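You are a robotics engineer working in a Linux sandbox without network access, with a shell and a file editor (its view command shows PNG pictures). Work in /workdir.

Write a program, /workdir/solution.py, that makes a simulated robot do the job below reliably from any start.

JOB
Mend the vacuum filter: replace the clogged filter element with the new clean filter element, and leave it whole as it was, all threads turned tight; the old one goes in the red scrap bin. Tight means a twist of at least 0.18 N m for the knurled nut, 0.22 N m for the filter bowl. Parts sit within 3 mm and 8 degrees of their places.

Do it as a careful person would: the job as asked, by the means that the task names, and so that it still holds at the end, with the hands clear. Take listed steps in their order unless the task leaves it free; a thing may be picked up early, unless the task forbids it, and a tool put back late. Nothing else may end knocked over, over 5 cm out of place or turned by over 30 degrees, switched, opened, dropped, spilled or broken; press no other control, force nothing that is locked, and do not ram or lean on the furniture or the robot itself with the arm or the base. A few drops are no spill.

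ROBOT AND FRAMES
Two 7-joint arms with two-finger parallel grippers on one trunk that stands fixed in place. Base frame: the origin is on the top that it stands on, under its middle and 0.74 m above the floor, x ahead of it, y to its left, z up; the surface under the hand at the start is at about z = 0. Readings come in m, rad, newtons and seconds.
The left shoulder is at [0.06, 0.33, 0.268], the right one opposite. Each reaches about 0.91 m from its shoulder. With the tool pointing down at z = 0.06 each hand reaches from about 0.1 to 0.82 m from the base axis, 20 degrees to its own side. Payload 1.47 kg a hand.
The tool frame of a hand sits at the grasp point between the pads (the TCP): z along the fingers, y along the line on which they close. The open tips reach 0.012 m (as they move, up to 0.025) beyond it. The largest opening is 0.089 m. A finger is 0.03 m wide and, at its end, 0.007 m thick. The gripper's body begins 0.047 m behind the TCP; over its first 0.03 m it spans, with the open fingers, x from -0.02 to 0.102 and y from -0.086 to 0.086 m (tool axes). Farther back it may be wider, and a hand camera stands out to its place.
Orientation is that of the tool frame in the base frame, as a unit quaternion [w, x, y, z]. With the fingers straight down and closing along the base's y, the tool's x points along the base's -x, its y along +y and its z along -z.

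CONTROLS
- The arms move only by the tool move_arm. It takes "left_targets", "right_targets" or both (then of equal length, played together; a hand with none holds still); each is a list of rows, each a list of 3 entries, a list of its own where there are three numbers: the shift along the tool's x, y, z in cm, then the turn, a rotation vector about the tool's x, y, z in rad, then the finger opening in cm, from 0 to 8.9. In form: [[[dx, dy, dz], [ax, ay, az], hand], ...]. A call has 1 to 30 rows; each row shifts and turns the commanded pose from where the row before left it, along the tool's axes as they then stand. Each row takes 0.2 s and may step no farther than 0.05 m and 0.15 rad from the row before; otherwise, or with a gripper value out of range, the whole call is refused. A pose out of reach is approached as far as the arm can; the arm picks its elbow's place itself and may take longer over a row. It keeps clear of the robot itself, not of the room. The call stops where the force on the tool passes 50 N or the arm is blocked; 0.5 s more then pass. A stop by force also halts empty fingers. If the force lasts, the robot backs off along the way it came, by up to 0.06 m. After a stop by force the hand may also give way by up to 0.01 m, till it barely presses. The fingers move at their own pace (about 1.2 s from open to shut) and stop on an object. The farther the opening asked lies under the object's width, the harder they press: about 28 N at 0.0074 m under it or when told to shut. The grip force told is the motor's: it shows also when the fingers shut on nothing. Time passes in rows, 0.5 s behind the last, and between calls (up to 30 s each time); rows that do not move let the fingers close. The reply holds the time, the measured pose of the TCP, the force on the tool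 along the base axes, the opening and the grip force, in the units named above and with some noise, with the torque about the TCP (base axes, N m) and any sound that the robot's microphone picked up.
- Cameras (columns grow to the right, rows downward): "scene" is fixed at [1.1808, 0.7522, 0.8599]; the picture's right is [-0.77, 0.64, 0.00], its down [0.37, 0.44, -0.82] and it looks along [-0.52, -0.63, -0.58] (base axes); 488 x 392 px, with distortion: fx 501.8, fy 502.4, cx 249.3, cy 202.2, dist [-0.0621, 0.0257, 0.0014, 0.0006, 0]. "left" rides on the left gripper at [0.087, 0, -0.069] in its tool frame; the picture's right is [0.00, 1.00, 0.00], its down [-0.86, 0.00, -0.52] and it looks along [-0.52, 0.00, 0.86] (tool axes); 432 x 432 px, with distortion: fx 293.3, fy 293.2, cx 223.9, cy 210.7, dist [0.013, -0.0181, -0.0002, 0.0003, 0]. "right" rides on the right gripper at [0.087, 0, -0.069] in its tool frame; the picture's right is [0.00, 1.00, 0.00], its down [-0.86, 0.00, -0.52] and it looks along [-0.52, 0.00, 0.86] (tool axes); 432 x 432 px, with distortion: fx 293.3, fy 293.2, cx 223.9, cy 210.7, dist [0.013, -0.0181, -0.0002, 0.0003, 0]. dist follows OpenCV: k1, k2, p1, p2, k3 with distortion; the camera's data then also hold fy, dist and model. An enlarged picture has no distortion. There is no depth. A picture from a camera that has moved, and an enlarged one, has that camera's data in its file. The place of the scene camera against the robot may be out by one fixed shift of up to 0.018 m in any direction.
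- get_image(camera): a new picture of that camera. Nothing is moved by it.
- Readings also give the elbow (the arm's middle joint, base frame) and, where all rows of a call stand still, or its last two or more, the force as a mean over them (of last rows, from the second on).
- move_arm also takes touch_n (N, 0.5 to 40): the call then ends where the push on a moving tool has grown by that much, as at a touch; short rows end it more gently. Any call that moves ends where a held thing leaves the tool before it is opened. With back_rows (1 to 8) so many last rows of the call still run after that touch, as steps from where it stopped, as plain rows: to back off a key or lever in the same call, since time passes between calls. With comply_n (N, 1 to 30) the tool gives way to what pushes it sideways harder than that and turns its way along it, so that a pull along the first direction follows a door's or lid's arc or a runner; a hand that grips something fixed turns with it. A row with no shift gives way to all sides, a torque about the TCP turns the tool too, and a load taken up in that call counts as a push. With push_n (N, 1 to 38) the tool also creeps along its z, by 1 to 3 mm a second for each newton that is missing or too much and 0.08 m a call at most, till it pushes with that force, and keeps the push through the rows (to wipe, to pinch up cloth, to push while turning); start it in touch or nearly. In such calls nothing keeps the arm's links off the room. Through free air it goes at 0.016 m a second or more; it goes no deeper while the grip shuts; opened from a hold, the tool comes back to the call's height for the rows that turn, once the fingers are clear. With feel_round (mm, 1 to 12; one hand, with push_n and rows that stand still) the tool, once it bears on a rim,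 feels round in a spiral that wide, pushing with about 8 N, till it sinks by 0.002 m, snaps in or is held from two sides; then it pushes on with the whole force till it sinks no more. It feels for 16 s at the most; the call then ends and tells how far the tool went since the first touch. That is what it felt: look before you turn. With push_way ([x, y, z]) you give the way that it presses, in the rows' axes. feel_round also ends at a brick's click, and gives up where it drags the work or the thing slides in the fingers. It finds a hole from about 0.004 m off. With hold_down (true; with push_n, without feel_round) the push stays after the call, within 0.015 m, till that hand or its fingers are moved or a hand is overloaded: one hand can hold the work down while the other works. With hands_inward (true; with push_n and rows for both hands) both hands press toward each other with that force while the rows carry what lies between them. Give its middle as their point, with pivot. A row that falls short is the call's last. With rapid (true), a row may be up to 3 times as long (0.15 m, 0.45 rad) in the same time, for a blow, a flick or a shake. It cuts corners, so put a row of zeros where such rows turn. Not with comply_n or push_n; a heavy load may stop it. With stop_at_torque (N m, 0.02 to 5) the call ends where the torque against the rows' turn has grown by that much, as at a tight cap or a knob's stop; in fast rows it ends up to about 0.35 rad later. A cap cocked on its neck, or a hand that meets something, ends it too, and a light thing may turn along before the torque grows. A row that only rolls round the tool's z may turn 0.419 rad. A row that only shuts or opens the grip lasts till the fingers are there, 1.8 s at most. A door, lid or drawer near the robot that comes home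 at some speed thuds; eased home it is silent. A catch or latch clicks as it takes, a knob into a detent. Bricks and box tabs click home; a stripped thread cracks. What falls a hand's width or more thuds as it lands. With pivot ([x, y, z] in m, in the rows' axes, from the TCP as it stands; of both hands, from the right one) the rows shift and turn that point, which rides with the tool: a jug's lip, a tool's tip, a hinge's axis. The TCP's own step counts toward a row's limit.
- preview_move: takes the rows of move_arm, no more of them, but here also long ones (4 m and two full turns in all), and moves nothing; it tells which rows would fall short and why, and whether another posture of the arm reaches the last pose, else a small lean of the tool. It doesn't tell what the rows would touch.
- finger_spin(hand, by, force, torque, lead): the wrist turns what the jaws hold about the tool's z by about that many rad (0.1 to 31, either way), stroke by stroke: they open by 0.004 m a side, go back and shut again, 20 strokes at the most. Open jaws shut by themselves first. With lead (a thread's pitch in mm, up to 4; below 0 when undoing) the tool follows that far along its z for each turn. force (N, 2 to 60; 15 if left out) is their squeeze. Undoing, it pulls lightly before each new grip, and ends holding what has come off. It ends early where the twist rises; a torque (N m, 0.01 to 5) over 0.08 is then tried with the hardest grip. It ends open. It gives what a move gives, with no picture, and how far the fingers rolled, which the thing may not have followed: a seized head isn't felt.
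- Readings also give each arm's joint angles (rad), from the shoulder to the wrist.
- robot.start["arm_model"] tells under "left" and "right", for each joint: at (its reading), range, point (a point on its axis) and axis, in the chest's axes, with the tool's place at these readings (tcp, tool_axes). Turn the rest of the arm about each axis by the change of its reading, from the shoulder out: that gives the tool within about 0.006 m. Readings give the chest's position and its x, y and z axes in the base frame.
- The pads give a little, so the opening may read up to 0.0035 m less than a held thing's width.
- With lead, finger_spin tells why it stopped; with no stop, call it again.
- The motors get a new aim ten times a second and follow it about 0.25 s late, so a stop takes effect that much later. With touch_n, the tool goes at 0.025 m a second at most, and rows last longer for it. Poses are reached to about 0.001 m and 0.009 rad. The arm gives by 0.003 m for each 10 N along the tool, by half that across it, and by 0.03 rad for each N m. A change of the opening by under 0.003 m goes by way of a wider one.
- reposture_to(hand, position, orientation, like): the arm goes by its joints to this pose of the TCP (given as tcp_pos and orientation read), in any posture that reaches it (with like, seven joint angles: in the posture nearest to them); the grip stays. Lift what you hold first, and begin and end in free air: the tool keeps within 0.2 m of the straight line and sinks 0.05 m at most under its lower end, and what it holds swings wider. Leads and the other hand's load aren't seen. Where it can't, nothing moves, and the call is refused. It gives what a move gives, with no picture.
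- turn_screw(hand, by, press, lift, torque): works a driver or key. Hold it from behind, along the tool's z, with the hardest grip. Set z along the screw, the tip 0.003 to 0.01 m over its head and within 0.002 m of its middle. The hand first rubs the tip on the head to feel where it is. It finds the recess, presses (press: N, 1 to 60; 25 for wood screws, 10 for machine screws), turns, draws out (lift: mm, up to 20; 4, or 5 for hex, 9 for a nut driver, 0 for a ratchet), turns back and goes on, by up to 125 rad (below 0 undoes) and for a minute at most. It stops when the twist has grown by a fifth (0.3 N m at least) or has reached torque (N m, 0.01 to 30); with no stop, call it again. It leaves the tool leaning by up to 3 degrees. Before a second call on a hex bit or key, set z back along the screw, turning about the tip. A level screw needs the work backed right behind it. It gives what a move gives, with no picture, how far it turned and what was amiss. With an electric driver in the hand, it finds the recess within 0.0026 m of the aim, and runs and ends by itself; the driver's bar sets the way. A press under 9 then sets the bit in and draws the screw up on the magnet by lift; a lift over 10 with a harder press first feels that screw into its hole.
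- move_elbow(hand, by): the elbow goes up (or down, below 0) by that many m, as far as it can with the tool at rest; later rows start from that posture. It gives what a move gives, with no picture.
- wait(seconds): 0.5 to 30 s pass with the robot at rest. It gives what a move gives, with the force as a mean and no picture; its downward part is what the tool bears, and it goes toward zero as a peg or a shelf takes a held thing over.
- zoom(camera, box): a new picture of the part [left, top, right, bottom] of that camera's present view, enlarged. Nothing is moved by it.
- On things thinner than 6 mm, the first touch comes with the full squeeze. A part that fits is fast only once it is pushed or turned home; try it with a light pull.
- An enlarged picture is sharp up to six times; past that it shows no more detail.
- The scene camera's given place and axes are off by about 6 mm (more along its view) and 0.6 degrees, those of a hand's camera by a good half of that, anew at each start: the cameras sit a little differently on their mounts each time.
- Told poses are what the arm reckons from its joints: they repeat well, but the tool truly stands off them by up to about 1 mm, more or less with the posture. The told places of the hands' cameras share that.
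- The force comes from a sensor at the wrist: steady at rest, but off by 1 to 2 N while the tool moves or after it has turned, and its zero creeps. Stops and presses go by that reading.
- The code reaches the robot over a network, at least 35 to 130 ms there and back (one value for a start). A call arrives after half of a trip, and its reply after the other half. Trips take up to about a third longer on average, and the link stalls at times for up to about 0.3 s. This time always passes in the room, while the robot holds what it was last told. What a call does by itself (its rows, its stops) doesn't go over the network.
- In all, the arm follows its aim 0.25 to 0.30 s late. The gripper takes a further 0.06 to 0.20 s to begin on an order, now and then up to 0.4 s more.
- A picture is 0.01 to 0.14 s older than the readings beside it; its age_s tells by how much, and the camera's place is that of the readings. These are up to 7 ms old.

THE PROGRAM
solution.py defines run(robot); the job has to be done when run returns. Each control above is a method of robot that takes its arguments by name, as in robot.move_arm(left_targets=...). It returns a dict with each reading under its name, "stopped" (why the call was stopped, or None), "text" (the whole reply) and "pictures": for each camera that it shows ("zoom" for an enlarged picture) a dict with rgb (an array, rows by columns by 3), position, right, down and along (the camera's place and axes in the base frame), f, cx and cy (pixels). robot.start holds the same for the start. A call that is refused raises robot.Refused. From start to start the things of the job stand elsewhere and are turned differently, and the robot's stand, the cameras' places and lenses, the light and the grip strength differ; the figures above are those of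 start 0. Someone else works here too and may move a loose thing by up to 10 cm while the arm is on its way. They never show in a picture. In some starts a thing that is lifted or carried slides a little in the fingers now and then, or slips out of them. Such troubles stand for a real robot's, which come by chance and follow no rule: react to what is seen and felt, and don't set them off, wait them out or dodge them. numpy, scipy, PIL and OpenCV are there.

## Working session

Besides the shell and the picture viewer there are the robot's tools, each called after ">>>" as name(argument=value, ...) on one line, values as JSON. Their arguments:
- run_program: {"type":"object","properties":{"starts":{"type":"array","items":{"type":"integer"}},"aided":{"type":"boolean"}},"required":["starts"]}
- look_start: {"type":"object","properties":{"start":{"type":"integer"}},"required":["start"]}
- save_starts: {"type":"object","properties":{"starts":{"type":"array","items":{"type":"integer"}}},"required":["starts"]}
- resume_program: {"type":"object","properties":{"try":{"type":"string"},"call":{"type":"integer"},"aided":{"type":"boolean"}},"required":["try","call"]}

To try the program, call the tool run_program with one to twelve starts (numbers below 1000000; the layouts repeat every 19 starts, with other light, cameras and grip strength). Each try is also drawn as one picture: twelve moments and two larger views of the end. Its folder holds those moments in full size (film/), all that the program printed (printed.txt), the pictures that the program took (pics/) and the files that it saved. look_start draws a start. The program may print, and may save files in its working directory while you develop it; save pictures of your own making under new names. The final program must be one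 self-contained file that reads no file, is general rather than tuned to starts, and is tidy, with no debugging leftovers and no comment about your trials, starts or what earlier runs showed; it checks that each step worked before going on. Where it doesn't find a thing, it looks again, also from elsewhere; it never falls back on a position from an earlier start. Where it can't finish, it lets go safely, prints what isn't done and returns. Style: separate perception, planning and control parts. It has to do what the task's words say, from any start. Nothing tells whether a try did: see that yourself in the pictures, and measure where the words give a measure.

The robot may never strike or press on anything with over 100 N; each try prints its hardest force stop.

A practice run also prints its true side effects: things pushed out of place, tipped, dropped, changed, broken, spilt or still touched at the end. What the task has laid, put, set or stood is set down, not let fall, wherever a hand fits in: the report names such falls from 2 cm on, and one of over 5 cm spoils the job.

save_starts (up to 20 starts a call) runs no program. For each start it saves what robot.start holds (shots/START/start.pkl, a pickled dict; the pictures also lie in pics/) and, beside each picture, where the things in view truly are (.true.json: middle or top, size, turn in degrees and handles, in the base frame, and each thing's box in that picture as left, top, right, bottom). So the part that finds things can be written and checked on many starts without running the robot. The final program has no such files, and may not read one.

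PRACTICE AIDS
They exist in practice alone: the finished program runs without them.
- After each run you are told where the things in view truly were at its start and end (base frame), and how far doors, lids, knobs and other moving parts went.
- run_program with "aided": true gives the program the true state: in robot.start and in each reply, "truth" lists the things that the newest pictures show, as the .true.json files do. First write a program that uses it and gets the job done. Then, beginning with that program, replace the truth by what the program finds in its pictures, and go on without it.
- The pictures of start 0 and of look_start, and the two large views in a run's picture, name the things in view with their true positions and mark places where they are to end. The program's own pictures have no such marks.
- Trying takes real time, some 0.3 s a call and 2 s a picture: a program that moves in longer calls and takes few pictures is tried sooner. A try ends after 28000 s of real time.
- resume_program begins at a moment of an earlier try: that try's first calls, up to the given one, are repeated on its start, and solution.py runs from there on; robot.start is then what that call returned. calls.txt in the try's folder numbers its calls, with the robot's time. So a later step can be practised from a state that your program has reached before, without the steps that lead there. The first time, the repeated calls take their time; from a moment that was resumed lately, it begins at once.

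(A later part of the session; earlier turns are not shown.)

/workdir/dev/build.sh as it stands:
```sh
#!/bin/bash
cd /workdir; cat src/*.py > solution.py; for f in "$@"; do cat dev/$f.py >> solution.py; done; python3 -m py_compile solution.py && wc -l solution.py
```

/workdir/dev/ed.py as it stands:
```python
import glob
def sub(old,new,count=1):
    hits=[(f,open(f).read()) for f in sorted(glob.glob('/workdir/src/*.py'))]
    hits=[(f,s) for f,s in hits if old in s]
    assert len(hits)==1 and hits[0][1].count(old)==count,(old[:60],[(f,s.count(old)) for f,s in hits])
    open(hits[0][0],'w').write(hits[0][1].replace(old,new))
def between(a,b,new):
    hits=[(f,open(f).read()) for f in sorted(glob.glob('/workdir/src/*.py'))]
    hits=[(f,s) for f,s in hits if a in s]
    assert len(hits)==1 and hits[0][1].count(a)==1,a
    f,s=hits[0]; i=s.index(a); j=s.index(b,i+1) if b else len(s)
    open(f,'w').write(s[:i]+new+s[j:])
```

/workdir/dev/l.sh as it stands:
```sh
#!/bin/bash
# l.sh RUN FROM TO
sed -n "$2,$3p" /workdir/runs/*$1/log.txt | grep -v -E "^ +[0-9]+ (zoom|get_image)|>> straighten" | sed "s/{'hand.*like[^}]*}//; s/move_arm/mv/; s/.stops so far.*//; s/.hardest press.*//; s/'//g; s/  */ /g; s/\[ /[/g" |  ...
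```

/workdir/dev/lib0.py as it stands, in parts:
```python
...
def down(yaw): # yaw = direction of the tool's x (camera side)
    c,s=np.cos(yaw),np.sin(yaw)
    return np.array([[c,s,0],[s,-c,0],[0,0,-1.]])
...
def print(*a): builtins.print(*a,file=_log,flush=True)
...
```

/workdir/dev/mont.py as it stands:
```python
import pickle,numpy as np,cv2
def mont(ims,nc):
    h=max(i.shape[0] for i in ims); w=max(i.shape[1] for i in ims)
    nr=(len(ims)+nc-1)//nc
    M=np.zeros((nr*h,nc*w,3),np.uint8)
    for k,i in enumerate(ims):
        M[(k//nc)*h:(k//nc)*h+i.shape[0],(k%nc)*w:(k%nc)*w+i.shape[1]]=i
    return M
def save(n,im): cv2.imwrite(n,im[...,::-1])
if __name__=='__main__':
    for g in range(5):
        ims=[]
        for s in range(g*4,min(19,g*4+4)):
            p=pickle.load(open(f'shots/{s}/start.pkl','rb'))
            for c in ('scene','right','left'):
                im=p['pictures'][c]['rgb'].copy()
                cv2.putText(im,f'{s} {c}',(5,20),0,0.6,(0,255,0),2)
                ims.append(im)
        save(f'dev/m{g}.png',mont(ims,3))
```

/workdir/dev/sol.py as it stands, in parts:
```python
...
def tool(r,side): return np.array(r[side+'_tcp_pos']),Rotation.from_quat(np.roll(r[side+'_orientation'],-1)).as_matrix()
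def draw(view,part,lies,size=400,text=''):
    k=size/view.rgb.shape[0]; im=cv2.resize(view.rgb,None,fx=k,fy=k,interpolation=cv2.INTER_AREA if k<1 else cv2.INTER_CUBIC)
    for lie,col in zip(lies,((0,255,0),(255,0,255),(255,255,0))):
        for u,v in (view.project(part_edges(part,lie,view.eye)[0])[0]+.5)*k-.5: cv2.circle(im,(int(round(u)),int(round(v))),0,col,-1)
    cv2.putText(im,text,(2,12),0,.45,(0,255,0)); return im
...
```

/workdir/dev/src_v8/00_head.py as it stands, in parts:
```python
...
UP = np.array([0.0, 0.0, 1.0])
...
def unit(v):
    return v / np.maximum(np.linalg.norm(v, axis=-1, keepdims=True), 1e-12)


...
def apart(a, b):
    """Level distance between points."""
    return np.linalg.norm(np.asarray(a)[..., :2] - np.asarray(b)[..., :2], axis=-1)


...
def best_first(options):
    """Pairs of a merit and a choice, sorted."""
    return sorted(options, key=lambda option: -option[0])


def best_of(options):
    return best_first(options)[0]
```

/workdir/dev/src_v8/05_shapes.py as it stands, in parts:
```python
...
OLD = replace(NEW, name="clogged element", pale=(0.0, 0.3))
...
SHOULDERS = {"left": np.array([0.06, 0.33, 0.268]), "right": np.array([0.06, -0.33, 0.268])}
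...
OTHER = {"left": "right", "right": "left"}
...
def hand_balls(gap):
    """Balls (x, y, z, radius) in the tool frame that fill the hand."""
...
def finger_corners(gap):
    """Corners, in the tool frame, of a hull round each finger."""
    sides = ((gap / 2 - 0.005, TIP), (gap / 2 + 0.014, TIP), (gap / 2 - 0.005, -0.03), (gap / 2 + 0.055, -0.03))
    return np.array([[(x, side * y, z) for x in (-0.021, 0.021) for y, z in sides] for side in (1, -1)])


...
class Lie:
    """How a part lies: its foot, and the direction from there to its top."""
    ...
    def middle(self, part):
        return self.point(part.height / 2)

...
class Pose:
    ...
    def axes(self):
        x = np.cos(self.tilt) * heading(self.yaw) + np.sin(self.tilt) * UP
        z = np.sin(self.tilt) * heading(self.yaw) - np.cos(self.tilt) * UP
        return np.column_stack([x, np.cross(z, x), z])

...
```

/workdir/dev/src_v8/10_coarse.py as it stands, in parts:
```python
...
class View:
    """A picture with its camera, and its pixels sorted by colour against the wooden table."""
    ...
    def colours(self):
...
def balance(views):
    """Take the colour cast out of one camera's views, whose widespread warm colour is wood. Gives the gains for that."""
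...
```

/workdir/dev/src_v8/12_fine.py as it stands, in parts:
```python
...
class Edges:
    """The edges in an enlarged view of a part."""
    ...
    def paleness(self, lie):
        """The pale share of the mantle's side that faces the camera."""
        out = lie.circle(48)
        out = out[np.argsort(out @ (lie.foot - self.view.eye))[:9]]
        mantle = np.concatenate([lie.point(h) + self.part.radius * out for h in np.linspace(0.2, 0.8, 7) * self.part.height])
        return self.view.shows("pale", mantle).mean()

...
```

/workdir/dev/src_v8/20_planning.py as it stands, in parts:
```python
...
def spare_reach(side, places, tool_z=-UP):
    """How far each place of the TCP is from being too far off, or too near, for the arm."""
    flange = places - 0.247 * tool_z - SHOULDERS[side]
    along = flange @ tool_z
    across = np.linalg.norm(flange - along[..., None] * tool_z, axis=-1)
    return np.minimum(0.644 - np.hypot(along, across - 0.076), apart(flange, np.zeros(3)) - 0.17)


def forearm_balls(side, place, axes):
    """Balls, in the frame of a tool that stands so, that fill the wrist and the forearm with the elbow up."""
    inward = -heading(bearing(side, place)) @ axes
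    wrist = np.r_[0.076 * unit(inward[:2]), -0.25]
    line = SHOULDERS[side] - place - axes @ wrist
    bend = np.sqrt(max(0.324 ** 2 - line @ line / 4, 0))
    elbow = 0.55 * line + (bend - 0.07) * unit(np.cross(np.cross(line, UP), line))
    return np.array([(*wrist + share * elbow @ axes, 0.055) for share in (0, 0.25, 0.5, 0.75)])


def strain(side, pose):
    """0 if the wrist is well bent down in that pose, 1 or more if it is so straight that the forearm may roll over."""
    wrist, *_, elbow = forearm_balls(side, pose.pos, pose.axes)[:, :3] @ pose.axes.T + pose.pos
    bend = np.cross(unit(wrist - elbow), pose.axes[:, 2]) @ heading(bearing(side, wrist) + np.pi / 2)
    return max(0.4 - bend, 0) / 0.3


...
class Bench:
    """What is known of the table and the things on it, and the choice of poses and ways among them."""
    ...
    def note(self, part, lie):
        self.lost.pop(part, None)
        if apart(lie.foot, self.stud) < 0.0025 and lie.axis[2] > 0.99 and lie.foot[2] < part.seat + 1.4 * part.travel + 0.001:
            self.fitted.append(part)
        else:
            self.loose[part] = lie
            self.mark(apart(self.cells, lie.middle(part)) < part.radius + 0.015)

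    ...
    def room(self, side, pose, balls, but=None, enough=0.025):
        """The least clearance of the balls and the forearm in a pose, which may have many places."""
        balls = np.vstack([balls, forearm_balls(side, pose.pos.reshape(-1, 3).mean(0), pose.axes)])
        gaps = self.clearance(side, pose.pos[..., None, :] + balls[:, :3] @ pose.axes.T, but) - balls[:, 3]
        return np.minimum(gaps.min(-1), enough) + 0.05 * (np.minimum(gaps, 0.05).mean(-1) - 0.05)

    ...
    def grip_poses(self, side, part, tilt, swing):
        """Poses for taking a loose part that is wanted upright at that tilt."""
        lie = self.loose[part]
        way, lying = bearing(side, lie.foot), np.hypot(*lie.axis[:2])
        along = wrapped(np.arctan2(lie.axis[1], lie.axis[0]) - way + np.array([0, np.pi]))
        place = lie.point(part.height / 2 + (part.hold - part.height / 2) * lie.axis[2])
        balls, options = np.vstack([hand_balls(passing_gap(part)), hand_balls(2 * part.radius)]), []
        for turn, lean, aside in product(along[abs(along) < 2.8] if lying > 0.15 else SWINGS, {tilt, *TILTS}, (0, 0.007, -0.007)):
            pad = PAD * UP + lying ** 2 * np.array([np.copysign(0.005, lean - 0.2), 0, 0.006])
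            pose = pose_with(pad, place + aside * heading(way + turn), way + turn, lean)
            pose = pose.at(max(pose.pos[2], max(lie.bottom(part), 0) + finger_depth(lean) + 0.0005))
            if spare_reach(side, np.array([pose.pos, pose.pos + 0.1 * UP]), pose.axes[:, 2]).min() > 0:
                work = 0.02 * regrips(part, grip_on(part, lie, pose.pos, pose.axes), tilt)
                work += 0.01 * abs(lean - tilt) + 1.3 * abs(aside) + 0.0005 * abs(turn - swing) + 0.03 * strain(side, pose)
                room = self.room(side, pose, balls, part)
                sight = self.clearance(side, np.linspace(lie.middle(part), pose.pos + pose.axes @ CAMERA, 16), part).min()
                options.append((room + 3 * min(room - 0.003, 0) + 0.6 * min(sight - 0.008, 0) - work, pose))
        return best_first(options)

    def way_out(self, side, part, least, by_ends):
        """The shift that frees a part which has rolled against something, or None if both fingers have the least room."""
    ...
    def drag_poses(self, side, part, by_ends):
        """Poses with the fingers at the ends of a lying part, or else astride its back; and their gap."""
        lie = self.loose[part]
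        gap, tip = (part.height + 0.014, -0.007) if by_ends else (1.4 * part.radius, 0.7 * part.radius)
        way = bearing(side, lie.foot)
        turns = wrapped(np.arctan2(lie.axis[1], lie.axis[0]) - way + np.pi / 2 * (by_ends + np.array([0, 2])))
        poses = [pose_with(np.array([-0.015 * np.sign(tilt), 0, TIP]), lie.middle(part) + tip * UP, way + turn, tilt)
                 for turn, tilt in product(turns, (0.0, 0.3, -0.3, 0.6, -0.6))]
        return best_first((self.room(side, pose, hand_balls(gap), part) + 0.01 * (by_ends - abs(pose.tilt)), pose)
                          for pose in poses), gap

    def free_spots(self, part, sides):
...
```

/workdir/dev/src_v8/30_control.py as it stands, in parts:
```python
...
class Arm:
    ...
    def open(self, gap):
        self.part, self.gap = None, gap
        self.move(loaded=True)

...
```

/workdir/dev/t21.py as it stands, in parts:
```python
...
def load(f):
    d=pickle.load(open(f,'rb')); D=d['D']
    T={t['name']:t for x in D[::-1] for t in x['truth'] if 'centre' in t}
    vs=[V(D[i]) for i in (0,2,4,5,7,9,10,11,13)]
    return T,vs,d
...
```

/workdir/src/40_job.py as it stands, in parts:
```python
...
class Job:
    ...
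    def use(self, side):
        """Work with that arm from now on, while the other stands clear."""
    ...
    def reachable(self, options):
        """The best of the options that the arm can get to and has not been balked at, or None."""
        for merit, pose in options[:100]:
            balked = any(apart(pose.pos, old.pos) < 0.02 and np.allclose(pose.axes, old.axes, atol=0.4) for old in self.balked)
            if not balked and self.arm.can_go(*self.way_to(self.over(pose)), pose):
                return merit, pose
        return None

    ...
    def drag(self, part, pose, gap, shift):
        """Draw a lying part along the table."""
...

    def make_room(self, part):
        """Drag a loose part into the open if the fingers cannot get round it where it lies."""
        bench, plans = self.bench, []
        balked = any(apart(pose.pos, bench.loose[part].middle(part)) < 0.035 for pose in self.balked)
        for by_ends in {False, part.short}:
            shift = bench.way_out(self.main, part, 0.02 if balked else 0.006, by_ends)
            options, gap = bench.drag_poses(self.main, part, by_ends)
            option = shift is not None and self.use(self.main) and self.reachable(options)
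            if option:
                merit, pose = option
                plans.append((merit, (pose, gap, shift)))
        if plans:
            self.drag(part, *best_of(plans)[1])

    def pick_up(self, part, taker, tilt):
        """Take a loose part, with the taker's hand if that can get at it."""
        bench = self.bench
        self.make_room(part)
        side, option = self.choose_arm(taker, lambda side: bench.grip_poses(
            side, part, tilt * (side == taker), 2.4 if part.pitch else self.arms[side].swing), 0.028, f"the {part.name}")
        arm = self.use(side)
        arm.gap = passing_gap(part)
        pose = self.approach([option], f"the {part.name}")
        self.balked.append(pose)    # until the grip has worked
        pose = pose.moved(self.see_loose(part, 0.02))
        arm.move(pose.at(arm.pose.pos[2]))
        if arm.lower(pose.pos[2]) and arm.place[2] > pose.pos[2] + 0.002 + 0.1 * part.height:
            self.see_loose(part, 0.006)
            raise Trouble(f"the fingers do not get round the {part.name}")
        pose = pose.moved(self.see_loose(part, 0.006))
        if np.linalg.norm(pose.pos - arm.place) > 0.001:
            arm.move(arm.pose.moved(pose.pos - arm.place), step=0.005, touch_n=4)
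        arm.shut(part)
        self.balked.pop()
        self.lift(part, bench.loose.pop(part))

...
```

```bash
cd /workdir; ls runs/055_start360/pics/*.png | tail -32 | xargs -n1 basename | tr '\n' ' '; ls runs/055_start360/film
```

```text
282_zoom.png 285_left.png 287_left.png 289_left.png 291_zoom.png 293_zoom.png 320_zoom.png 323_zoom.png 369_zoom.png 372_zoom.png 399_zoom.png 402_zoom.png 453_zoom.png 456_zoom.png 508_zoom.png 511_zoom.png 00_0s.png
01_26s.png
02_59s.png
03_84s.png
04_111s.png
05_141s.png
06_188s.png
07_239s.png
08_299s.png
09_373s.png
10_501s.png
11_613s.png
```

```bash
cd /workdir; python3 -c "
import sys; sys.path.insert(0,'dev')
from mont import *
P='runs/055_start360/'
ims=[cv2.resize(cv2.imread(P+n+'.png')[...,::-1],(420,420)) for n in ('film/10_501s','pics/285_left','pics/289_left','pics/291_zoom','pics/320_zoom','pics/369_zoom')]
save('dev/m.png',mont(ims,3))"; cat dev/sol.py; sed -n 60,166p src/05_shapes.py
```

```text
import os; os.environ["OMP_NUM_THREADS"]=os.environ["OPENBLAS_NUM_THREADS"]="1"
import sys,types,glob,pickle,time,numpy as np,cv2
sys.path.insert(0,'/workdir/dev')
from mont import mont,save
from state import records
S=types.ModuleType('sol_'); sys.modules['sol_']=S
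exec(compile(''.join(open(f).read() for f in sorted(glob.glob('/workdir/src/*.py'))),'/workdir/solution.py','exec'),S.__dict__)
globals().update({k:v for k,v in S.__dict__.items() if not k.startswith('__')})
np.set_printoptions(precision=3,suppress=True,linewidth=200)
NAMES={'filter bowl':BOWL,'knurled nut':NUT,'baffle cap':CAP,'clean filter element':NEW,'clogged filter element':OLD}
def tool(r,side): return np.array(r[side+'_tcp_pos']),Rotation.from_quat(np.roll(r[side+'_orientation'],-1)).as_matrix()
def draw(view,part,lies,size=400,text=''):
    k=size/view.rgb.shape[0]; im=cv2.resize(view.rgb,None,fx=k,fy=k,interpolation=cv2.INTER_AREA if k<1 else cv2.INTER_CUBIC)
    for lie,col in zip(lies,((0,255,0),(255,0,255),(255,255,0))):
        for u,v in (view.project(part_edges(part,lie,view.eye)[0])[0]+.5)*k-.5: cv2.circle(im,(int(round(u)),int(round(v))),0,col,-1)
    cv2.putText(im,text,(2,12),0,.45,(0,255,0)); return im
def calls(run): return {n:(name,k,r) for n,name,k,r in records(glob.glob(f'/workdir/runs/*{run}')[-1].split('/')[-1])}
def zoomview(C,n,shift=0.0): return View(C[n][2]['pictures']['zoom'],shift)
def asview(d): v=object.__new__(View); v.__dict__.update(d); return v
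def dataset(kind):
    out=[]
    for f in sorted(glob.glob('/workdir/runs/*/ds.pkl')):
        with open(f,'rb') as h:
            try:
                while True:
                    x=pickle.load(h)
                    if x[0]==kind: out.append((f.split('/')[-2],{p.name:p for p in NAMES.values()}[x[1]],x[2],[asview(d) for d in x[3]],*x[4:]))
            except EOFError: pass
    return out
import re,os
def nums(s): return np.array([float(x) for x in re.findall(r'-?\d+\.?\d*(?:e-?\d+)?',s)])
def exams(pattern):
    """(run, call, part, views, middle, logged match, logged lie) of each examine in the runs."""
    out=[]
    for d in sorted(glob.glob(f'/workdir/runs/{pattern}')):
        if not os.path.exists(d+'/exams.pkl'):
            res=[]; shift=None; z=[]; C=None
            for l in open(d+'/log.txt'):
                if '= stud' in l: shift=nums(l)[3:]
                elif l.startswith('>> examine'): name=l.split('[')[1].split(',')[0]; mid=nums(l); z=[]
                elif ' zoom ' in l: z.append(int(l.split()[0]))
                elif '= fit_anyhow' in l and shift is not None:
                    C=C or calls(d.split('/')[-1]); vs=[]
                    for n in z:
                        cam=C[n][1]['camera']; m=n-1
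                        while isinstance(C[m][2],str) or cam+'_tcp_pos' not in C[m][2]: m-=1
                        vs.append((C[n][2]['pictures']['zoom'],tool(C[m][2],cam)[1]@shift))
                    res.append((z[0],name,vs,mid,nums(l)))
            pickle.dump(res,open(d+'/exams.pkl','wb'))
        for n,name,vs,mid,x in pickle.load(open(d+'/exams.pkl','rb')):
            out.append((d.split('/')[-1],n,{p.name:p for p in NAMES.values()}[name],[View(*v) for v in vs],mid,x[0],Lie(x[1:4]/1e3,unit(x[4:7]))))
    return out
def revive(x):
    if isinstance(x,list): return [revive(i) for i in x]
    if not isinstance(x,tuple): return x
    if x[0]=='@part': return {p.name:p for p in NAMES.values()}[x[1]]
    if x[0]=='@tuple': return tuple(revive(i) for i in x[1])
    o=object.__new__(getattr(S,x[1])); o.__dict__.update({k:revive(v) for k,v in x[3].items()}); return o
def fits(pattern):
    return [(f.split('/')[-2],n,name,revive(a),revive(r)) for f in sorted(glob.glob(f'/workdir/runs/{pattern}/fits.pkl')) for n,name,a,r in pickle.load(open(f,'rb'))]
def crop(v,p,lie,size=400,text=''):
    c,d=v.project(lie.middle(p)); h=(np.hypot(p.radius,p.height/2)+.002)*v.focal[0]/d; k=size/(2*h)
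    im=cv2.warpAffine(v.rgb,np.array([[k,0,size/2-k*c[0]],[0,k,size/2-k*c[1]]]),(size,size),flags=cv2.INTER_CUBIC)
    for u,w in (v.project(part_edges(p,lie,v.eye)[0])[0]-c)*k+size/2: cv2.circle(im,(int(round(u)),int(round(w))),1,(255,0,0),-1)
    cv2.putText(im,text,(2,12),0,.45,(0,255,0)); return im


def outside_box(points, box):
    """Signed level distance of points, given in the bin's axes, from one of its rectangles."""
    width, front, back = box
    return np.max([abs(points[..., 0]) - width, front - points[..., 1], points[..., 1] - back], 0)


def hand_balls(gap):
    """Balls (x, y, z, radius) in the tool frame that fill the hand."""
    balls = [(0.08, 0, -0.078, 0.03), (0.04, 0, -0.085, 0.025), (0, 0, -0.07, 0.024),
             (0, 0, -0.12, 0.048), (-0.01, 0, -0.18, 0.055), (0, 0, -0.26, 0.07)]
    for side in (1, -1):
        balls += [(x, side * (gap / 2 + out), z, 0.007)
                  for x in (-0.009, 0.009) for out, z in ((0.002, 0.018), (0.005, 0.003), (0.009, -0.012))]
        balls += [(0, side * (gap / 2 + 0.012), -0.035, 0.017), (0, side * (gap / 2 + 0.024), -0.067, 0.02)]
    return np.array(balls)


def finger_depth(tilt):
    """How far the fingers reach below the TCP."""
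    return TIP * np.cos(tilt) + 0.015 * abs(np.sin(tilt))


def finger_corners(gap):
    """Corners, in the tool frame, of a hull round each finger."""
    sides = ((gap / 2 - 0.005, TIP), (gap / 2 + 0.014, TIP), (gap / 2 - 0.005, -0.03), (gap / 2 + 0.055, -0.03))
    return np.array([[(x, side * y, z) for x in (-0.021, 0.021) for y, z in sides] for side in (1, -1)])


@dataclass(frozen=True, eq=False)
class Lie:
    """How a part lies: its foot, and the direction from there to its top."""
    foot: np.ndarray
    axis: np.ndarray

    def point(self, height):
        return self.foot + height * self.axis

    def circle(self, count):
        """Unit vectors round the axis."""
        u = unit(np.cross(self.axis, np.eye(3)[np.argmin(abs(self.axis))]))
        angle = np.arange(count)[:, None] * 2 * np.pi / count
        return np.cos(angle) * u + np.sin(angle) * np.cross(self.axis, u)

    def skin(self, part, margin=0.0):
        """Points on the part's mantle, or that far outside it."""
        heights = np.linspace(-margin, part.height + margin, 3)
        return np.concatenate([self.point(height) + (part.radius + margin) * self.circle(12) for height in heights])

    def middle(self, part):
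        return self.point(part.height / 2)

    def bottom(self, part):
        """Height of the part's lowest point."""
        return self.middle(part)[2] - abs(self.axis[2]) * part.height / 2 - np.hypot(*self.axis[:2]) * part.radius

    def moved(self, shift):
        return Lie(self.foot + shift, self.axis)


def lie_about(part, middle, axis):
    return Lie(middle - axis * part.height / 2, axis)


@dataclass(frozen=True, eq=False)
class Pose:
    """A pose of the tool: its camera is on the side given by yaw, and tilt swings the fingers that way."""
    pos: np.ndarray
    yaw: float
    tilt: float = 0.0

    @cached_property
    def axes(self):
        x = np.cos(self.tilt) * heading(self.yaw) + np.sin(self.tilt) * UP
        z = np.sin(self.tilt) * heading(self.yaw) - np.cos(self.tilt) * UP
        return np.column_stack([x, np.cross(z, x), z])

    def at(self, z):
        return replace(self, pos=at(self.pos, z))

    def moved(self, shift):
        return replace(self, pos=self.pos + shift)

    def screwed(self, centre, angle, rise):
        """Turned anticlockwise about the upright line through the centre, and raised."""
        return Pose(centre + about_z(angle) @ (self.pos - centre) + rise * UP, self.yaw + angle, self.tilt)

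    def equals(self, other):
        return np.allclose([*self.pos, self.yaw, self.tilt], [*other.pos, other.yaw, other.tilt])

    def steps_to(self, other, step=0.04):
        """Poses along the way to the other one, each within one row of the last."""
        way, turn = np.linalg.norm(other.pos - self.pos), abs(other.yaw - self.yaw) + abs(other.tilt - self.tilt)
        count = max(way / step, turn / 0.145)
        if self.tilt == other.tilt == 0:    # rows that barely shift may roll faster
            count = min(count, max(way / 0.00095, turn / 0.416))
        count = max(int(np.ceil(count)), 1)
        return [Pose(self.pos + s * (other.pos - self.pos), self.yaw + s * (other.yaw - self.yaw),
                     self.tilt + s * (other.tilt - self.tilt)) for s in np.arange(1, count + 1) / count]


def pose_with(tool_point, place, yaw, tilt=0.0):
    """The pose that brings a point of the tool frame to a place."""
    pose = Pose(place, yaw, tilt)
    return pose.moved(-pose.axes @ tool_point)
```

View /workdir/dev/m.png

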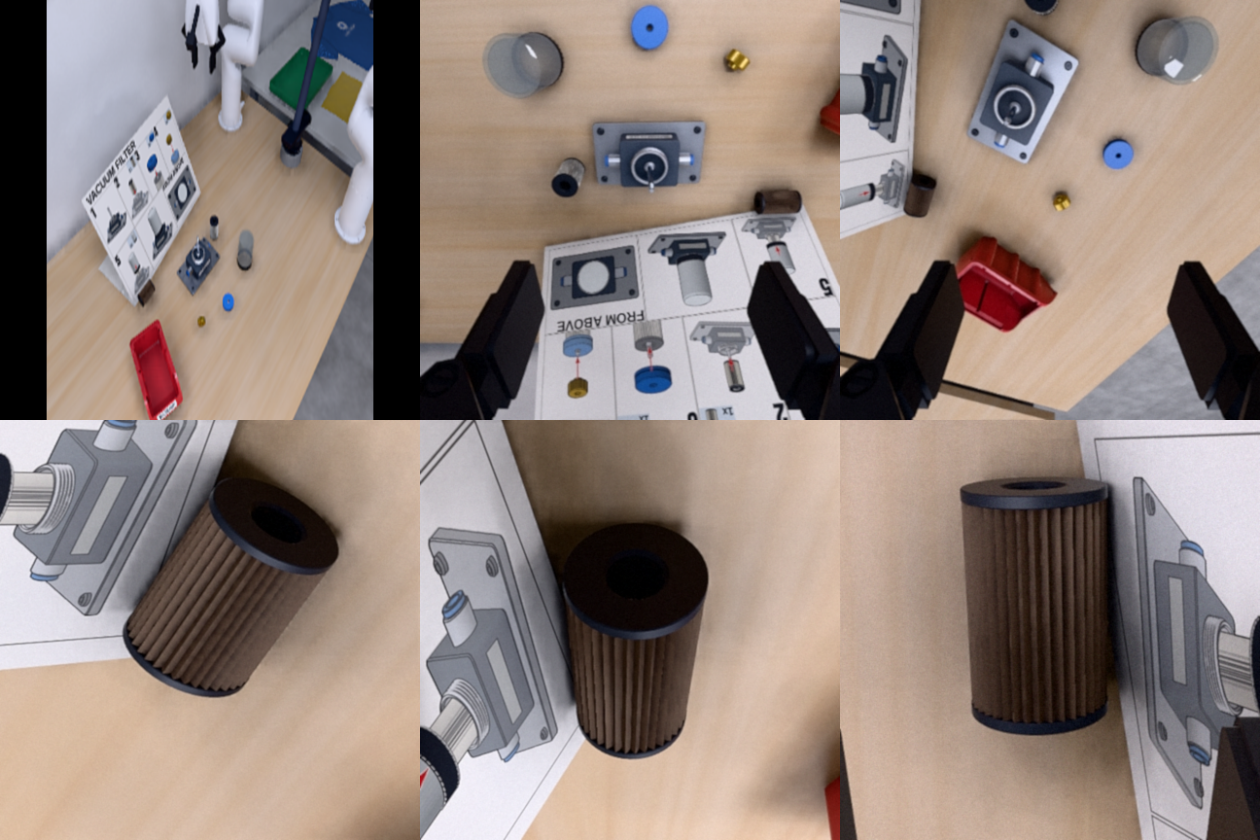

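```bash
cd /workdir/dev; cat > t30.py <<'E'
from sol import *
def bench_of(rec,stud):
    f=open(f'/workdir/runs/{rec}/rec.pkl','rb'); last=pickle.load(f)[3]; views={'left':[],'right':[]}
    while True:
        n,name,k,r=pickle.load(f)
        if name=='zoom': break
        if name=='get_image':
            s=k['camera']; p,A=tool(last,s); views[s].append(View(r['pictures'][s],0,finger_corners(.089)@A.T+p))
        elif isinstance(r,dict) and 'left_tcp_pos' in r: last=r
    for s in views: balance(views[s])
    b=Bench(views['left']+views['right'],np.array(stud)); b.fitted=[]; return b
if __name__=='__main__':
  b=bench_of('052_start360',[.5792,-.0401,0]); print(b.leaflet)
  b.note(OLD,Lie(np.array([.7985,-.1135,.017]),unit(np.array([-1,-.03,0]))))
  for side in SHOULDERS:
    for e in (False,True):
        o,g=b.drag_poses(side,OLD,e)
        print(side,e,b.way_out(side,OLD,.006,e),g)
        for m,p in o: print('   ',round(m,4),p.pos,round(p.yaw,2),p.tilt,spare_reach(side,np.array([p.pos,p.pos+.1*UP]),p.axes[:,2]),round(strain(side,p),2))
E
python3 t30.py
```

```text
(array([ 0.625, -0.265,  0.   ]), np.float64(3.3510321638291125))
left False [-0.001  0.036  0.   ] 0.02387
    0.008 [ 0.771 -0.114  0.054] -3.11 0.0 [-0.119 -0.13 ] 0.0
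    0.008 [ 0.771 -0.114  0.054] 0.03 0.0 [-0.119 -0.13 ] 0.0
    0.0022 [ 0.777 -0.114  0.057] 0.03 0.3 [-0.066 -0.074] 0.0
    0.0022 [ 0.777 -0.114  0.057] -3.11 -0.3 [-0.066 -0.074] 0.0
    0.0011 [ 0.764 -0.115  0.057] -3.11 0.3 [-0.177 -0.189] 0.0
    0.0011 [ 0.764 -0.115  0.057] 0.03 -0.3 [-0.177 -0.189] 0.0
    -0.0019 [ 0.769 -0.114  0.058] 0.03 0.6 [-0.013 -0.015] 0.0
    -0.0019 [ 0.769 -0.114  0.058] -3.11 -0.6 [-0.013 -0.015] 0.0
    -0.0133 [ 0.772 -0.114  0.058] -3.11 0.6 [-0.249 -0.258] 0.0
    -0.0134 [ 0.772 -0.114  0.058] 0.03 -0.6 [-0.249 -0.258] 0.0
left True [-0.001  0.036  0.   ] 0.07
    0.0091 [ 0.771 -0.114  0.035] 1.6 0.0 [-0.118 -0.126] 0.0
    0.0021 [ 0.77  -0.113  0.039] -1.54 0.6 [-0.052 -0.053] 0.0
    -0.0042 [ 0.771 -0.121  0.038] 1.6 -0.3 [-0.084 -0.09 ] 0.0
    -0.0065 [ 0.77  -0.113  0.039] 1.6 -0.6 [-0.052 -0.053] 0.0
    -0.0068 [ 0.77  -0.107  0.038] 1.6 0.3 [-0.158 -0.166] 0.0
    -0.0123 [ 0.771 -0.121  0.038] -1.54 0.3 [-0.084 -0.09 ] 0.0
    -0.0363 [ 0.771 -0.114  0.035] -1.54 0.0 [-0.118 -0.126] 0.0
    -0.06 [ 0.77  -0.107  0.038] -1.54 -0.3 [-0.158 -0.166] 0.0
    -0.0844 [ 0.771 -0.116  0.039] 1.6 0.6 [-0.209 -0.215] 0.0
    -0.0934 [ 0.771 -0.116  0.039] -1.54 -0.6 [-0.209 -0.215] 0.0
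right False [-0.001  0.036  0.   ] 0.02387
    0.0067 [ 0.771 -0.114  0.054] 3.17 0.0 [-0.023 -0.036] 0.0
    0.0067 [ 0.771 -0.114  0.054] 0.03 0.0 [-0.023 -0.036] 0.0
    0.0022 [ 0.777 -0.114  0.057] 0.03 0.3 [0.038 0.029] 0.0
    0.0022 [ 0.777 -0.114  0.057] 3.17 -0.3 [0.038 0.029] 0.0
    0.001 [ 0.764 -0.115  0.057] 3.17 0.3 [-0.091 -0.104] 0.0
    0.0009 [ 0.764 -0.115  0.057] 0.03 -0.3 [-0.091 -0.104] 0.0
    -0.0019 [ 0.769 -0.114  0.058] 0.03 0.6 [0.099 0.098] 0.0
    -0.0019 [ 0.769 -0.114  0.058] 3.17 -0.6 [0.099 0.098] 0.0
    -0.0137 [ 0.772 -0.114  0.058] 3.17 0.6 [-0.173 -0.183] 0.0
    -0.0137 [ 0.772 -0.114  0.058] 0.03 -0.6 [-0.173 -0.183] 0.0
right True [-0.001  0.036  0.   ] 0.07
    0.0089 [ 0.771 -0.114  0.035] 1.6 0.0 [-0.023 -0.032] 0.0
    0.0021 [ 0.77  -0.113  0.039] -1.54 0.6 [-0.074 -0.079] 0.0
    -0.0043 [ 0.771 -0.121  0.038] 1.6 -0.3 [-0.043 -0.052] 0.0
    -0.0065 [ 0.77  -0.113  0.039] 1.6 -0.6 [-0.074 -0.079] 0.0
    -0.0123 [ 0.771 -0.121  0.038] -1.54 0.3 [-0.043 -0.052] 0.0
    -0.0223 [ 0.77  -0.107  0.038] 1.6 0.3 [-0.008 -0.016] 0.0
    -0.0365 [ 0.771 -0.114  0.035] -1.54 0.0 [-0.023 -0.032] 0.0
    -0.0605 [ 0.77  -0.107  0.038] -1.54 -0.3 [-0.008 -0.016] 0.0
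    -0.0877 [ 0.771 -0.116  0.039] 1.6 0.6 [ 0.001 -0.003] 0.0
    -0.0942 [ 0.771 -0.116  0.039] -1.54 -0.6 [ 0.001 -0.003] 0.0
```

```bash
cd /workdir/dev; cat > e52.py <<'E'
from ed import *
between('''    def make_room(self, part):''','''    def pick_up(''','''    def make_room(self, part):
        """Drag a loose part into the open if the fingers cannot get round it where it lies."""
        bench = self.bench
        balked = any(apart(pose.pos, bench.loose[part].middle(part)) < 0.035 for pose in self.balked)
        for side in (self.main, OTHER[self.main]):
            plans = []
            for by_ends in {False, part.short}:
                shift = bench.way_out(side, part, 0.02 if balked else 0.006, by_ends)
                options, gap = bench.drag_poses(side, part, by_ends)
                option = shift is not None and options and self.use(side) and self.reachable(options)
                if option:
                    plans.append((option[0], (option[1], gap, shift)))
            if plans:
                return self.drag(part, *best_of(plans)[1])

''')
sub('''        return best_first((self.room(side, pose, hand_balls(gap), part) + 0.01 * (by_ends - abs(pose.tilt)), pose)
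                          for pose in poses), gap
''','''        return best_first((self.room(side, pose, hand_balls(gap), part) + 0.01 * (by_ends - abs(pose.tilt)), pose)
                          for pose in poses if within_reach(side, pose)), gap
''')
sub('''            if spare_reach(side, np.array([pose.pos, pose.pos + 0.1 * UP]), pose.axes[:, 2]).min() > 0:
''','''            if within_reach(side, pose):
''')
sub('''def forearm_balls(''','''def within_reach(side, pose):
    """Whether the arm should reach the pose, and the place over it from which it comes down."""
    return spare_reach(side, np.array([pose.pos, pose.pos + 0.1 * UP]), pose.axes[:, 2]).min() > 0


def forearm_balls(''')
E
python3 e52.py; ./build.sh wrap pres p360b
```

```text
1949 solution.py
```

>>> resume_program(try="051_start360", call=242, aided=true)

```text
start 360: the program ran to its end; ended at 3466 s after 1397 calls; force stops 0; side effects: none; picture: runs/056_start360/film.png
truly, at the start (base frame, m): clean filter element middle [0.47, -0.062, 0.028], turned -159.0 degrees; baffle cap middle [0.58, -0.04, 0.1], turned 180.0 degrees; knurled nut middle [0.58, -0.04, 0.114], turned 180.0 degrees; filter bowl middle [0.58, -0.04, 0.088], turned 180.0 degrees; clogged filter element middle [0.58, -0.04, 0.07], turned -180.0 degrees; red scrap bin top [0.861, 0.05, 0.003], turned 163.0 degrees; leaflet middle [0.629, -0.257, 0.133], turned -169.0 degrees
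truly, at the end (base frame, m): clean filter element middle [0.47, -0.062, 0.028], turned -159.0 degrees; baffle cap middle [0.58, 0.11, 0.006], turned -167.0 degrees; knurled nut middle [0.681, 0.075, 0.013], turned -34.0 degrees; filter bowl middle [0.45, 0.08, 0.046], turned -42.0 degrees; clogged filter element middle [0.769, -0.083, 0.017], turned -89.0 degrees; red scrap bin top [0.863, 0.05, 0.003], turned 164.0 degrees; leaflet middle [0.629, -0.257, 0.133], turned -169.0 degrees; red scrap bin middle [0.866, 0.062, 0.038], turned 164.0 degrees
!! locate the clogged element is not to be found
!! locate the clogged element is not to be found
!! locate the clogged element is not to be found
!! locate the clogged element is not to be found
!! locate the clogged element is not to be found
!! locate the clogged element is not to be found
!! locate the clogged element is not to be found
1823, in attempt
    self.locate(part)
    ~~~~~~~~~~~^^^^^^
  File "solution.py", line 1876, in g
    try: r=f(*a,**k)
           ~^^^^^^^^
  File "solution.py", line 1496, in locate
    raise Trouble(f"the {part.name} is not to be found")
<run_path>.Trouble: the clogged element is not to be found
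```

```bash
cd /workdir; W=170 dev/l.sh 056_start360 1 150 | grep -v reposture; grep "= examine" runs/056_start360/log.txt | awk -F'[[,]' '$3>0.3' | cut -c1-120 | head -30
```

```text
 = find_bin [] [[0.86 0.062 0. ],2.8623] 1.3s
>> locate [clogged element]
 1 417.9 l mv 3 [569.9 14.9 309.8] F [0.0, -0.3, 0.1] Tz -0.01 gap 0.0888 0.0 q [0.5 0.5 0. 1.2 -0. 1.5 2.1] el 0.0 
 T clean filter element [0.47, -0.062, 0.028] tilt 0 yaw -159.0 [0.0, 0.056]
 T baffle cap [0.58, 0.11, 0.006] tilt 0 yaw -167.0 [0.0, 0.012]
 T knurled nut [0.681, 0.075, 0.013] tilt 90 yaw -34.0 [-0.002, 0.028]
 T filter bowl [0.45, 0.08, 0.046] tilt 0 yaw -42.0 [0.0, 0.092]
 T clogged filter element [0.77, -0.113, 0.017] tilt 90 yaw 91.0 [-0.001, 0.035]
 T leaflet [0.629, -0.257, 0.133] tilt 0 yaw -169.0 [0.0, 0.265]
 T red scrap bin [0.866, 0.062, 0.038] tilt 0 yaw 164.0 [0.0, 0.075]
 = suspects [[.,.,.]] [[0.7895 -0.1127 0.01 ],[0.5792 -0.0401 0.08 ],[0.5792 -0.0401 0.113 ],[0.7495 -0.1127 0.01 ]] 0.6s
>> examine [clogged element,[0.7895 -0.1127 0.01 ]]
 = fit_anyhow [clogged element] [0.8806,Lie[797.2 -113.9 17. ][-1. -0.02 0. ]] 0.5s
 = examine [clogged element] [0.8806,Lie[797.2 -113.9 17. ][-1. -0.02 0. ]] 0.7s
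>> scrap []
>> way_into_bin []
 = reachable [[0.0011,Pose[857.9 57.8 71.9],-0.32,0.70]] [0.0011,Pose[857.9 57.8 71.9],-0.32,0.70] 0.3s
 = way_into_bin [] [left,Pose[857.9 57.8 71.9],-0.32,0.70] 0.5s
>> fetch [clogged element,left,0.7000]
>> pick_up [clogged element,left,0.7000]
>> make_room [clogged element]
 12 435.9 l mv 6 [479.6 86.2 309.7] F [0.1, -0.2, 0.2] Tz 0.01 gap 0.0888 0.1 q [0.5 0. 0. 1.8 -0. 1.3 2.1] el -0.0 
 14 441.5 l mv 8 [389.5 157.7 383.6] F [-0.3, -0.4, 0.4] Tz 0.0 gap 0.0888 0.2 q [0.4 -0.3 0. 1.9 0. 1.5 -0. ] el -0.01 
 15 444.0 l mv 9 [254.9 227.5 629.7] F [0.4, -0.1, -0.1] Tz 0.0 gap 0.0888 0.0 q [0.4 -0.2 0. 0.9 0. 2.4 -0. ] el -0.0 
 16 446.5 r mv 9 [389.6 -188.4 404.2] F [-0.6, -1.4, -0.4] Tz -0.02 gap 0.0888 0.5 q [0.4 -0.4 0. 1.9 0. 1.6 -0. ] el 0.0 
 = reachable [[0.0020,Pose[776.1 -114.3 57.3],3.16,-0.30]] [0.0020,Pose[776.1 -114.3 57.3],3.16,-0.30] 0.2s
 = reachable [[-0.0881,Pose[769.2 -116.1 39.2],1.59,0.60]] [-0.0881,Pose[769.2 -116.1 39.2],1.59,0.60] 0.3s
>> drag [clogged element,Pose[776.1 -114.3 57.3],3.16,-0.30,0.0239,[-0.0006 0.036 0. ]]
 19 450.2 r mv 10 [583.4 -151.7 404. ] F [-0.1, -1.8, -0.6] Tz -0.02 gap 0.0237 0.1 q [0.3 0.3 -0. 1.1 0. 1.7 -0. ] el -0.0 
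 21 458.5 r mv 17 [776. -114.6 126.7] F [-0.2, -0.6, 0.4] Tz 0.03 gap 0.0237 0.0 q [0.3 0.9 -0. 1.1 -0.1 0.9 -2.8] el 0.01 
 = fit_near [clogged element] [0.8619,Lie[800.1 -115.9 10.1][-1. -0.01 0. ]] 0.2s
 23 462.3 r mv 14 {touch_n: 2} [775.2 -114.4 58.2] F [0.1, 0.2, 0.1] Tz -0.01 gap 0.0237 0.1 q [0.3 1. -0.1 1.2 -0.1 0.7 -2.8] el 0.01 
 24 463.2 r mv 1 [775. -114.4 58.1] F [0.1, 0.3, 0.0] Tz -0.01 gap 0.0237 0.0 q [0.3 1. -0.1 1.2 -0.1 0.7 -2.8] el 0.01 
 25 465.5 r mv 8 {touch_n: 6} [775. -77.2 61.8] F [0.5, 0.6, 3.1] Tz -0.01 gap 0.0237 0.2 q [0.4 1. -0.1 1. -0.1 0.8 -2.7] el 0.01 
 T clogged filter element [0.77, -0.092, 0.017] tilt 90 yaw -89.0 [-0.006, 0.04]
 26 466.4 r mv 1 [775. -77.1 61.8] F [0.2, 0.4, 3.3] Tz -0.01 gap 0.0237 0.0 q [0.4 1. -0.1 1. -0.1 0.8 -2.7] el 0.01 
 27 467.4 r mv 2 [774.3 -78.1 123.8] F [0.1, 0.2, -0.4] Tz -0.02 gap 0.0237 0.1 q [0.4 1. -0. 1. -0.1 0.9 -2.8] el 0.01 
 T clogged filter element [0.769, -0.083, 0.017] tilt 90 yaw -89.0 [-0.001, 0.036]
>> look_again [clogged element,[0.7686 -0.0784 0.017 ]]
>> locate [clogged element,[[0.7686 -0.0784 0.017 ]]]
 28 472.2 r mv 19 [582.9 -132.6 403.6] F [0.4, 0.2, -1.0] Tz -0.01 gap 0.0237 0.1 q [0.3 0.4 0. 1. -0. 1.7 -2.8] el -0.0 
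 30 478.9 r mv 10 [389.3 -188.5 402.9] F [0.0, -1.7, -1.0] Tz -0.03 gap 0.0237 0.1 q [0.4 -0.4 0. 1.9 0. 1.6 -0. ] el 0.01 
 31 481.2 r mv 8 [261.9 -243.5 629.6] F [0.1, -1.9, -1.5] Tz -0.04 gap 0.0237 0.1 q [0.3 -0.2 0. 0.9 0. 2.4 -0. ] el 0.0 
 32 483.6 l mv 9 [390. 157.3 383.7] F [0.2, -0.2, 0.2] Tz 0.0 gap 0.0888 0.0 q [0.4 -0.3 0. 1.9 0. 1.5 -0. ] el -0.0 
>> examine [clogged element,[0.7686 -0.0784 0.017 ]]
 33 486.3 l mv 8 [487.5 98.8 309.5] F [0.0, -0.3, 0.4] Tz 0.01 gap 0.0888 0.1 q [0.4 0. 0. 1.8 0. 1.3 -0. ] el 0.0 
 35 491.4 l mv 6 [584.7 39.5 309.6] F [0.2, -0.1, 0.4] Tz -0.01 gap 0.0888 0.1 q [0.4 0.5 0.1 1.2 -0. 1.5 -2.1] el 0.01 
 = fit_anyhow [clogged element] [0.0000,Lie[796.2 -84.8 17. ][-1. -0.01 0. ]] 0.9s
 = examine [clogged element] [0.0000,Lie[796.2 -84.8 17. ][-1. -0.01 0. ]] 1.2s
 = suspects [[.,.,.]] [[0.7485 -0.0837 0.01 ],[0.7925 -0.0837 0.01 ],[0.8165 -0.0157 0.01 ],[0.7845 -0.0157 0.05 ]] 0.8s
>> examine [clogged element,[0.7485 -0.0837 0.01 ]]
 46 508.1 l mv 2 [569.7 15.1 310.5] F [0.3, 0.0, 0.1] Tz 0.0 gap 0.0888 0.0 q [0.5 0.5 0.1 1.2 -0.1 1.5 -2.1] el 0.01 
 = fit_anyhow [clogged element] [0.0000,Lie[795.6 -84. 17. ][-1. -0.02 0. ]] 0.8s
 = examine [clogged element] [0.0000,Lie[795.6 -84. 17. ][-1. -0.02 0. ]] 1.1s
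>> examine [clogged element,[0.7925 -0.0837 0.01 ]]
 52 517.0 l mv 2 [585. 40.3 310.1] F [-0.1, -0.4, 0.5] Tz 0.0 gap 0.0888 0.0 q [0.4 0.5 0.1 1.2 -0. 1.5 2.1] el 0.01 
 = fit_anyhow [clogged element] [0.0000,Lie[796. -84.6 17. ][-1. -0.01 0. ]] 0.7s
 = examine [clogged element] [0.0000,Lie[796. -84.6 17. ][-1. -0.01 0. ]] 0.9s
>> examine [clogged element,[0.8165 -0.0157 0.01 ]]
 58 526.0 l mv 3 [605. 79.7 309.9] F [-0.3, -0.1, 0.3] Tz 0.0 gap 0.0888 0.0 q [0.4 0.5 0.1 1.2 -0. 1.5 -2.1] el 0.01 
 = fit_anyhow [clogged element] [0.0000,Lie[778.7 -54.7 17. ][0.69 0.72 0. ]] 4.0s
 = examine [clogged element] [0.0000,Lie[778.7 -54.7 17. ][0.69 0.72 0. ]] 4.2s
>> examine [clogged element,[0.7845 -0.0157 0.05 ]]
 = fit_anyhow [clogged element] [0.0000,Lie[782.3 -59.2 17. ][0.69 0.73 0. ]] 9.4s
 = examine [clogged element] [0.0000,Lie[782.3 -59.2 17. ][0.69 0.73 0. ]] 9.6s
 70 555.5 l mv 3 [584.7 40.1 310.1] F [0.0, -0.2, 0.2] Tz 0.0 gap 0.0888 0.1 q [0.4 0.5 0.2 1.2 -0.1 1.5 -2. ] el 0.01 
 = suspects [[.,.,.]] [[0.7725 -0.1235 0.05 ],[0.7245 -0.0635 0.05 ],[0.7285 -0.1395 0.03 ],[0.5165 -0.1795 0.03 ]] 0.6s
>> examine [clogged element,[0.7725 -0.1235 0.05 ]]
 = examine [clogged element] [0.0000,None] 0.0s
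>> examine [clogged element,[0.7245 -0.0635 0.05 ]]
 76 564.2 l mv 2 [570. 14.5 309.9] F [0.0, -0.4, 0.1] Tz 0.0 gap 0.0888 0.0 q [0.4 0.5 0.2 1.2 -0.1 1.5 2.1] el 0.01 
 = fit_anyhow [clogged element] [0.0000,Lie[727.2 -83. 25.5][0.91 0.01 0.42]] 6.8s
 = examine [clogged element] [0.0000,Lie[727.2 -83. 25.5][0.91 0.01 0.42]] 7.0s
>> examine [clogged element,[0.7285 -0.1395 0.03 ]]
 82 579.0 l mv 2 [549.6 -14.9 309.4] F [-0.2, -0.5, 0.4] Tz -0.01 gap 0.0888 0.0 q [0.4 0.5 0.2 1.2 -0.1 1.5 -2. ] el 0.02 
 = fit_anyhow [clogged element] [0.0000,Lie[749.1 -97.6 31.4][0.01 -0.89 0.45]] 5.9s
 = examine [clogged element] [0.0000,Lie[749.1 -97.6 31.4][0.01 -0.89 0.45]] 6.1s
>> examine [clogged element,[0.5165 -0.1795 0.03 ]]
 88 594.3 l mv 8 [454.9 -119.6 309.7] F [-0.2, -0.3, 0.2] Tz -0.01 gap 0.0888 0.1 q [0.7 0.5 0.3 1.2 -0.1 1.5 2.2] el 0.02 
 = fit_anyhow [clogged element] [0.0000,Lie[552.4 -178.6 30.8][-0.74 -0.64 0.21]] 5.3s
 = examine [clogged element] [0.0000,Lie[552.4 -178.6 30.8][-0.74 -0.64 0.21]] 5.6s
 94 611.0 l mv 19 [645.1 199.8 311. ] F [-0.7, -0.2, 0.0] Tz -0.01 gap 0.0888 0.0 q [0.1 0.5 0.1 1.2 -0. 1.5 -2.1] el 0.01 
  = examine [clogged element] [0.8806,Lie[ 797.2 -113.9   17. ][-1.   -0.02  0.  ]] 0.7s
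```

```bash
cd /workdir/dev; cat state.py | head -20; cat > t31.py <<'E'
from sol import *
f=open('/workdir/runs/056_start360/rec.pkl','rb'); C={}
while True:
    n,name,k,r=pickle.load(f); C[n]=(name,k,r)
    if n>60: break
g=balance([View(C[n][2]['pictures']['left']) for n in C if C[n][0]=='get_image'][:3]); print(g)
ims=[]
for n in C:
    if C[n][0]=='zoom' and C[n][1]['camera']=='left' and n<46:
        lie=Lie(np.array([.7972,-.1139,.017]),unit(np.array([-1,-.02,0]))) if n<20 else Lie(np.array([.7962,-.0848,.017]),unit(np.array([-1,-.01,0])))
        m=n-1
        while 'left_tcp_pos' not in C[m][2]: m-=1
        v=View(C[n][2]['pictures']['zoom'],tool(C[m][2],'left')[1]@np.array([.0041,-.0035,-.0026]),gains=g)
        e=Edges(v,OLD,lie.middle(OLD)); p=e.paleness(lie)
        ims.append(np.uint8(np.clip(draw(v,OLD,[lie],300,f'{n} {p:.2f}'),0,255))); ims.append(cv2.resize(np.uint8(v.colours['pale'][...,None].repeat(3,-1))*255,(300,300)))
save('m.png',mont(ims,4))
E
python3 t31.py
```

```text
import os; os.environ["OMP_NUM_THREADS"]=os.environ["OPENBLAS_NUM_THREADS"]="1"
"""state.py RUN CALL: replay the run's own program on its recording, dump the Job as it stands after that call."""
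import sys, pickle, os, gc, numpy as np, tempfile
def records(run):
    out=[]
    with open(f'/workdir/runs/{run}/rec.pkl','rb') as f:
        try:
            while True: out.append(pickle.load(f))
        except EOFError: return out
class Stop(BaseException): pass
def plain(x):
    n=type(x).__name__
    if n=='Part': return ('@part',x.name)
    if n in('_Proxy','Fake'): return ('@robot',)
    if n in('Job','Arm','Bench','Lie','Pose','View'): return ('@obj',n,id(x),{k:plain(v) for k,v in vars(x).items() if k not in('colours','troubles')})
    if isinstance(x,dict): return ('@dict',[(plain(k),plain(v)) for k,v in x.items()])
    if isinstance(x,list): return [plain(i) for i in x]
    if isinstance(x,tuple): return ('@tuple',[plain(i) for i in x])
    return x
if __name__=='__main__':
[1.035 1.012 0.941]
```

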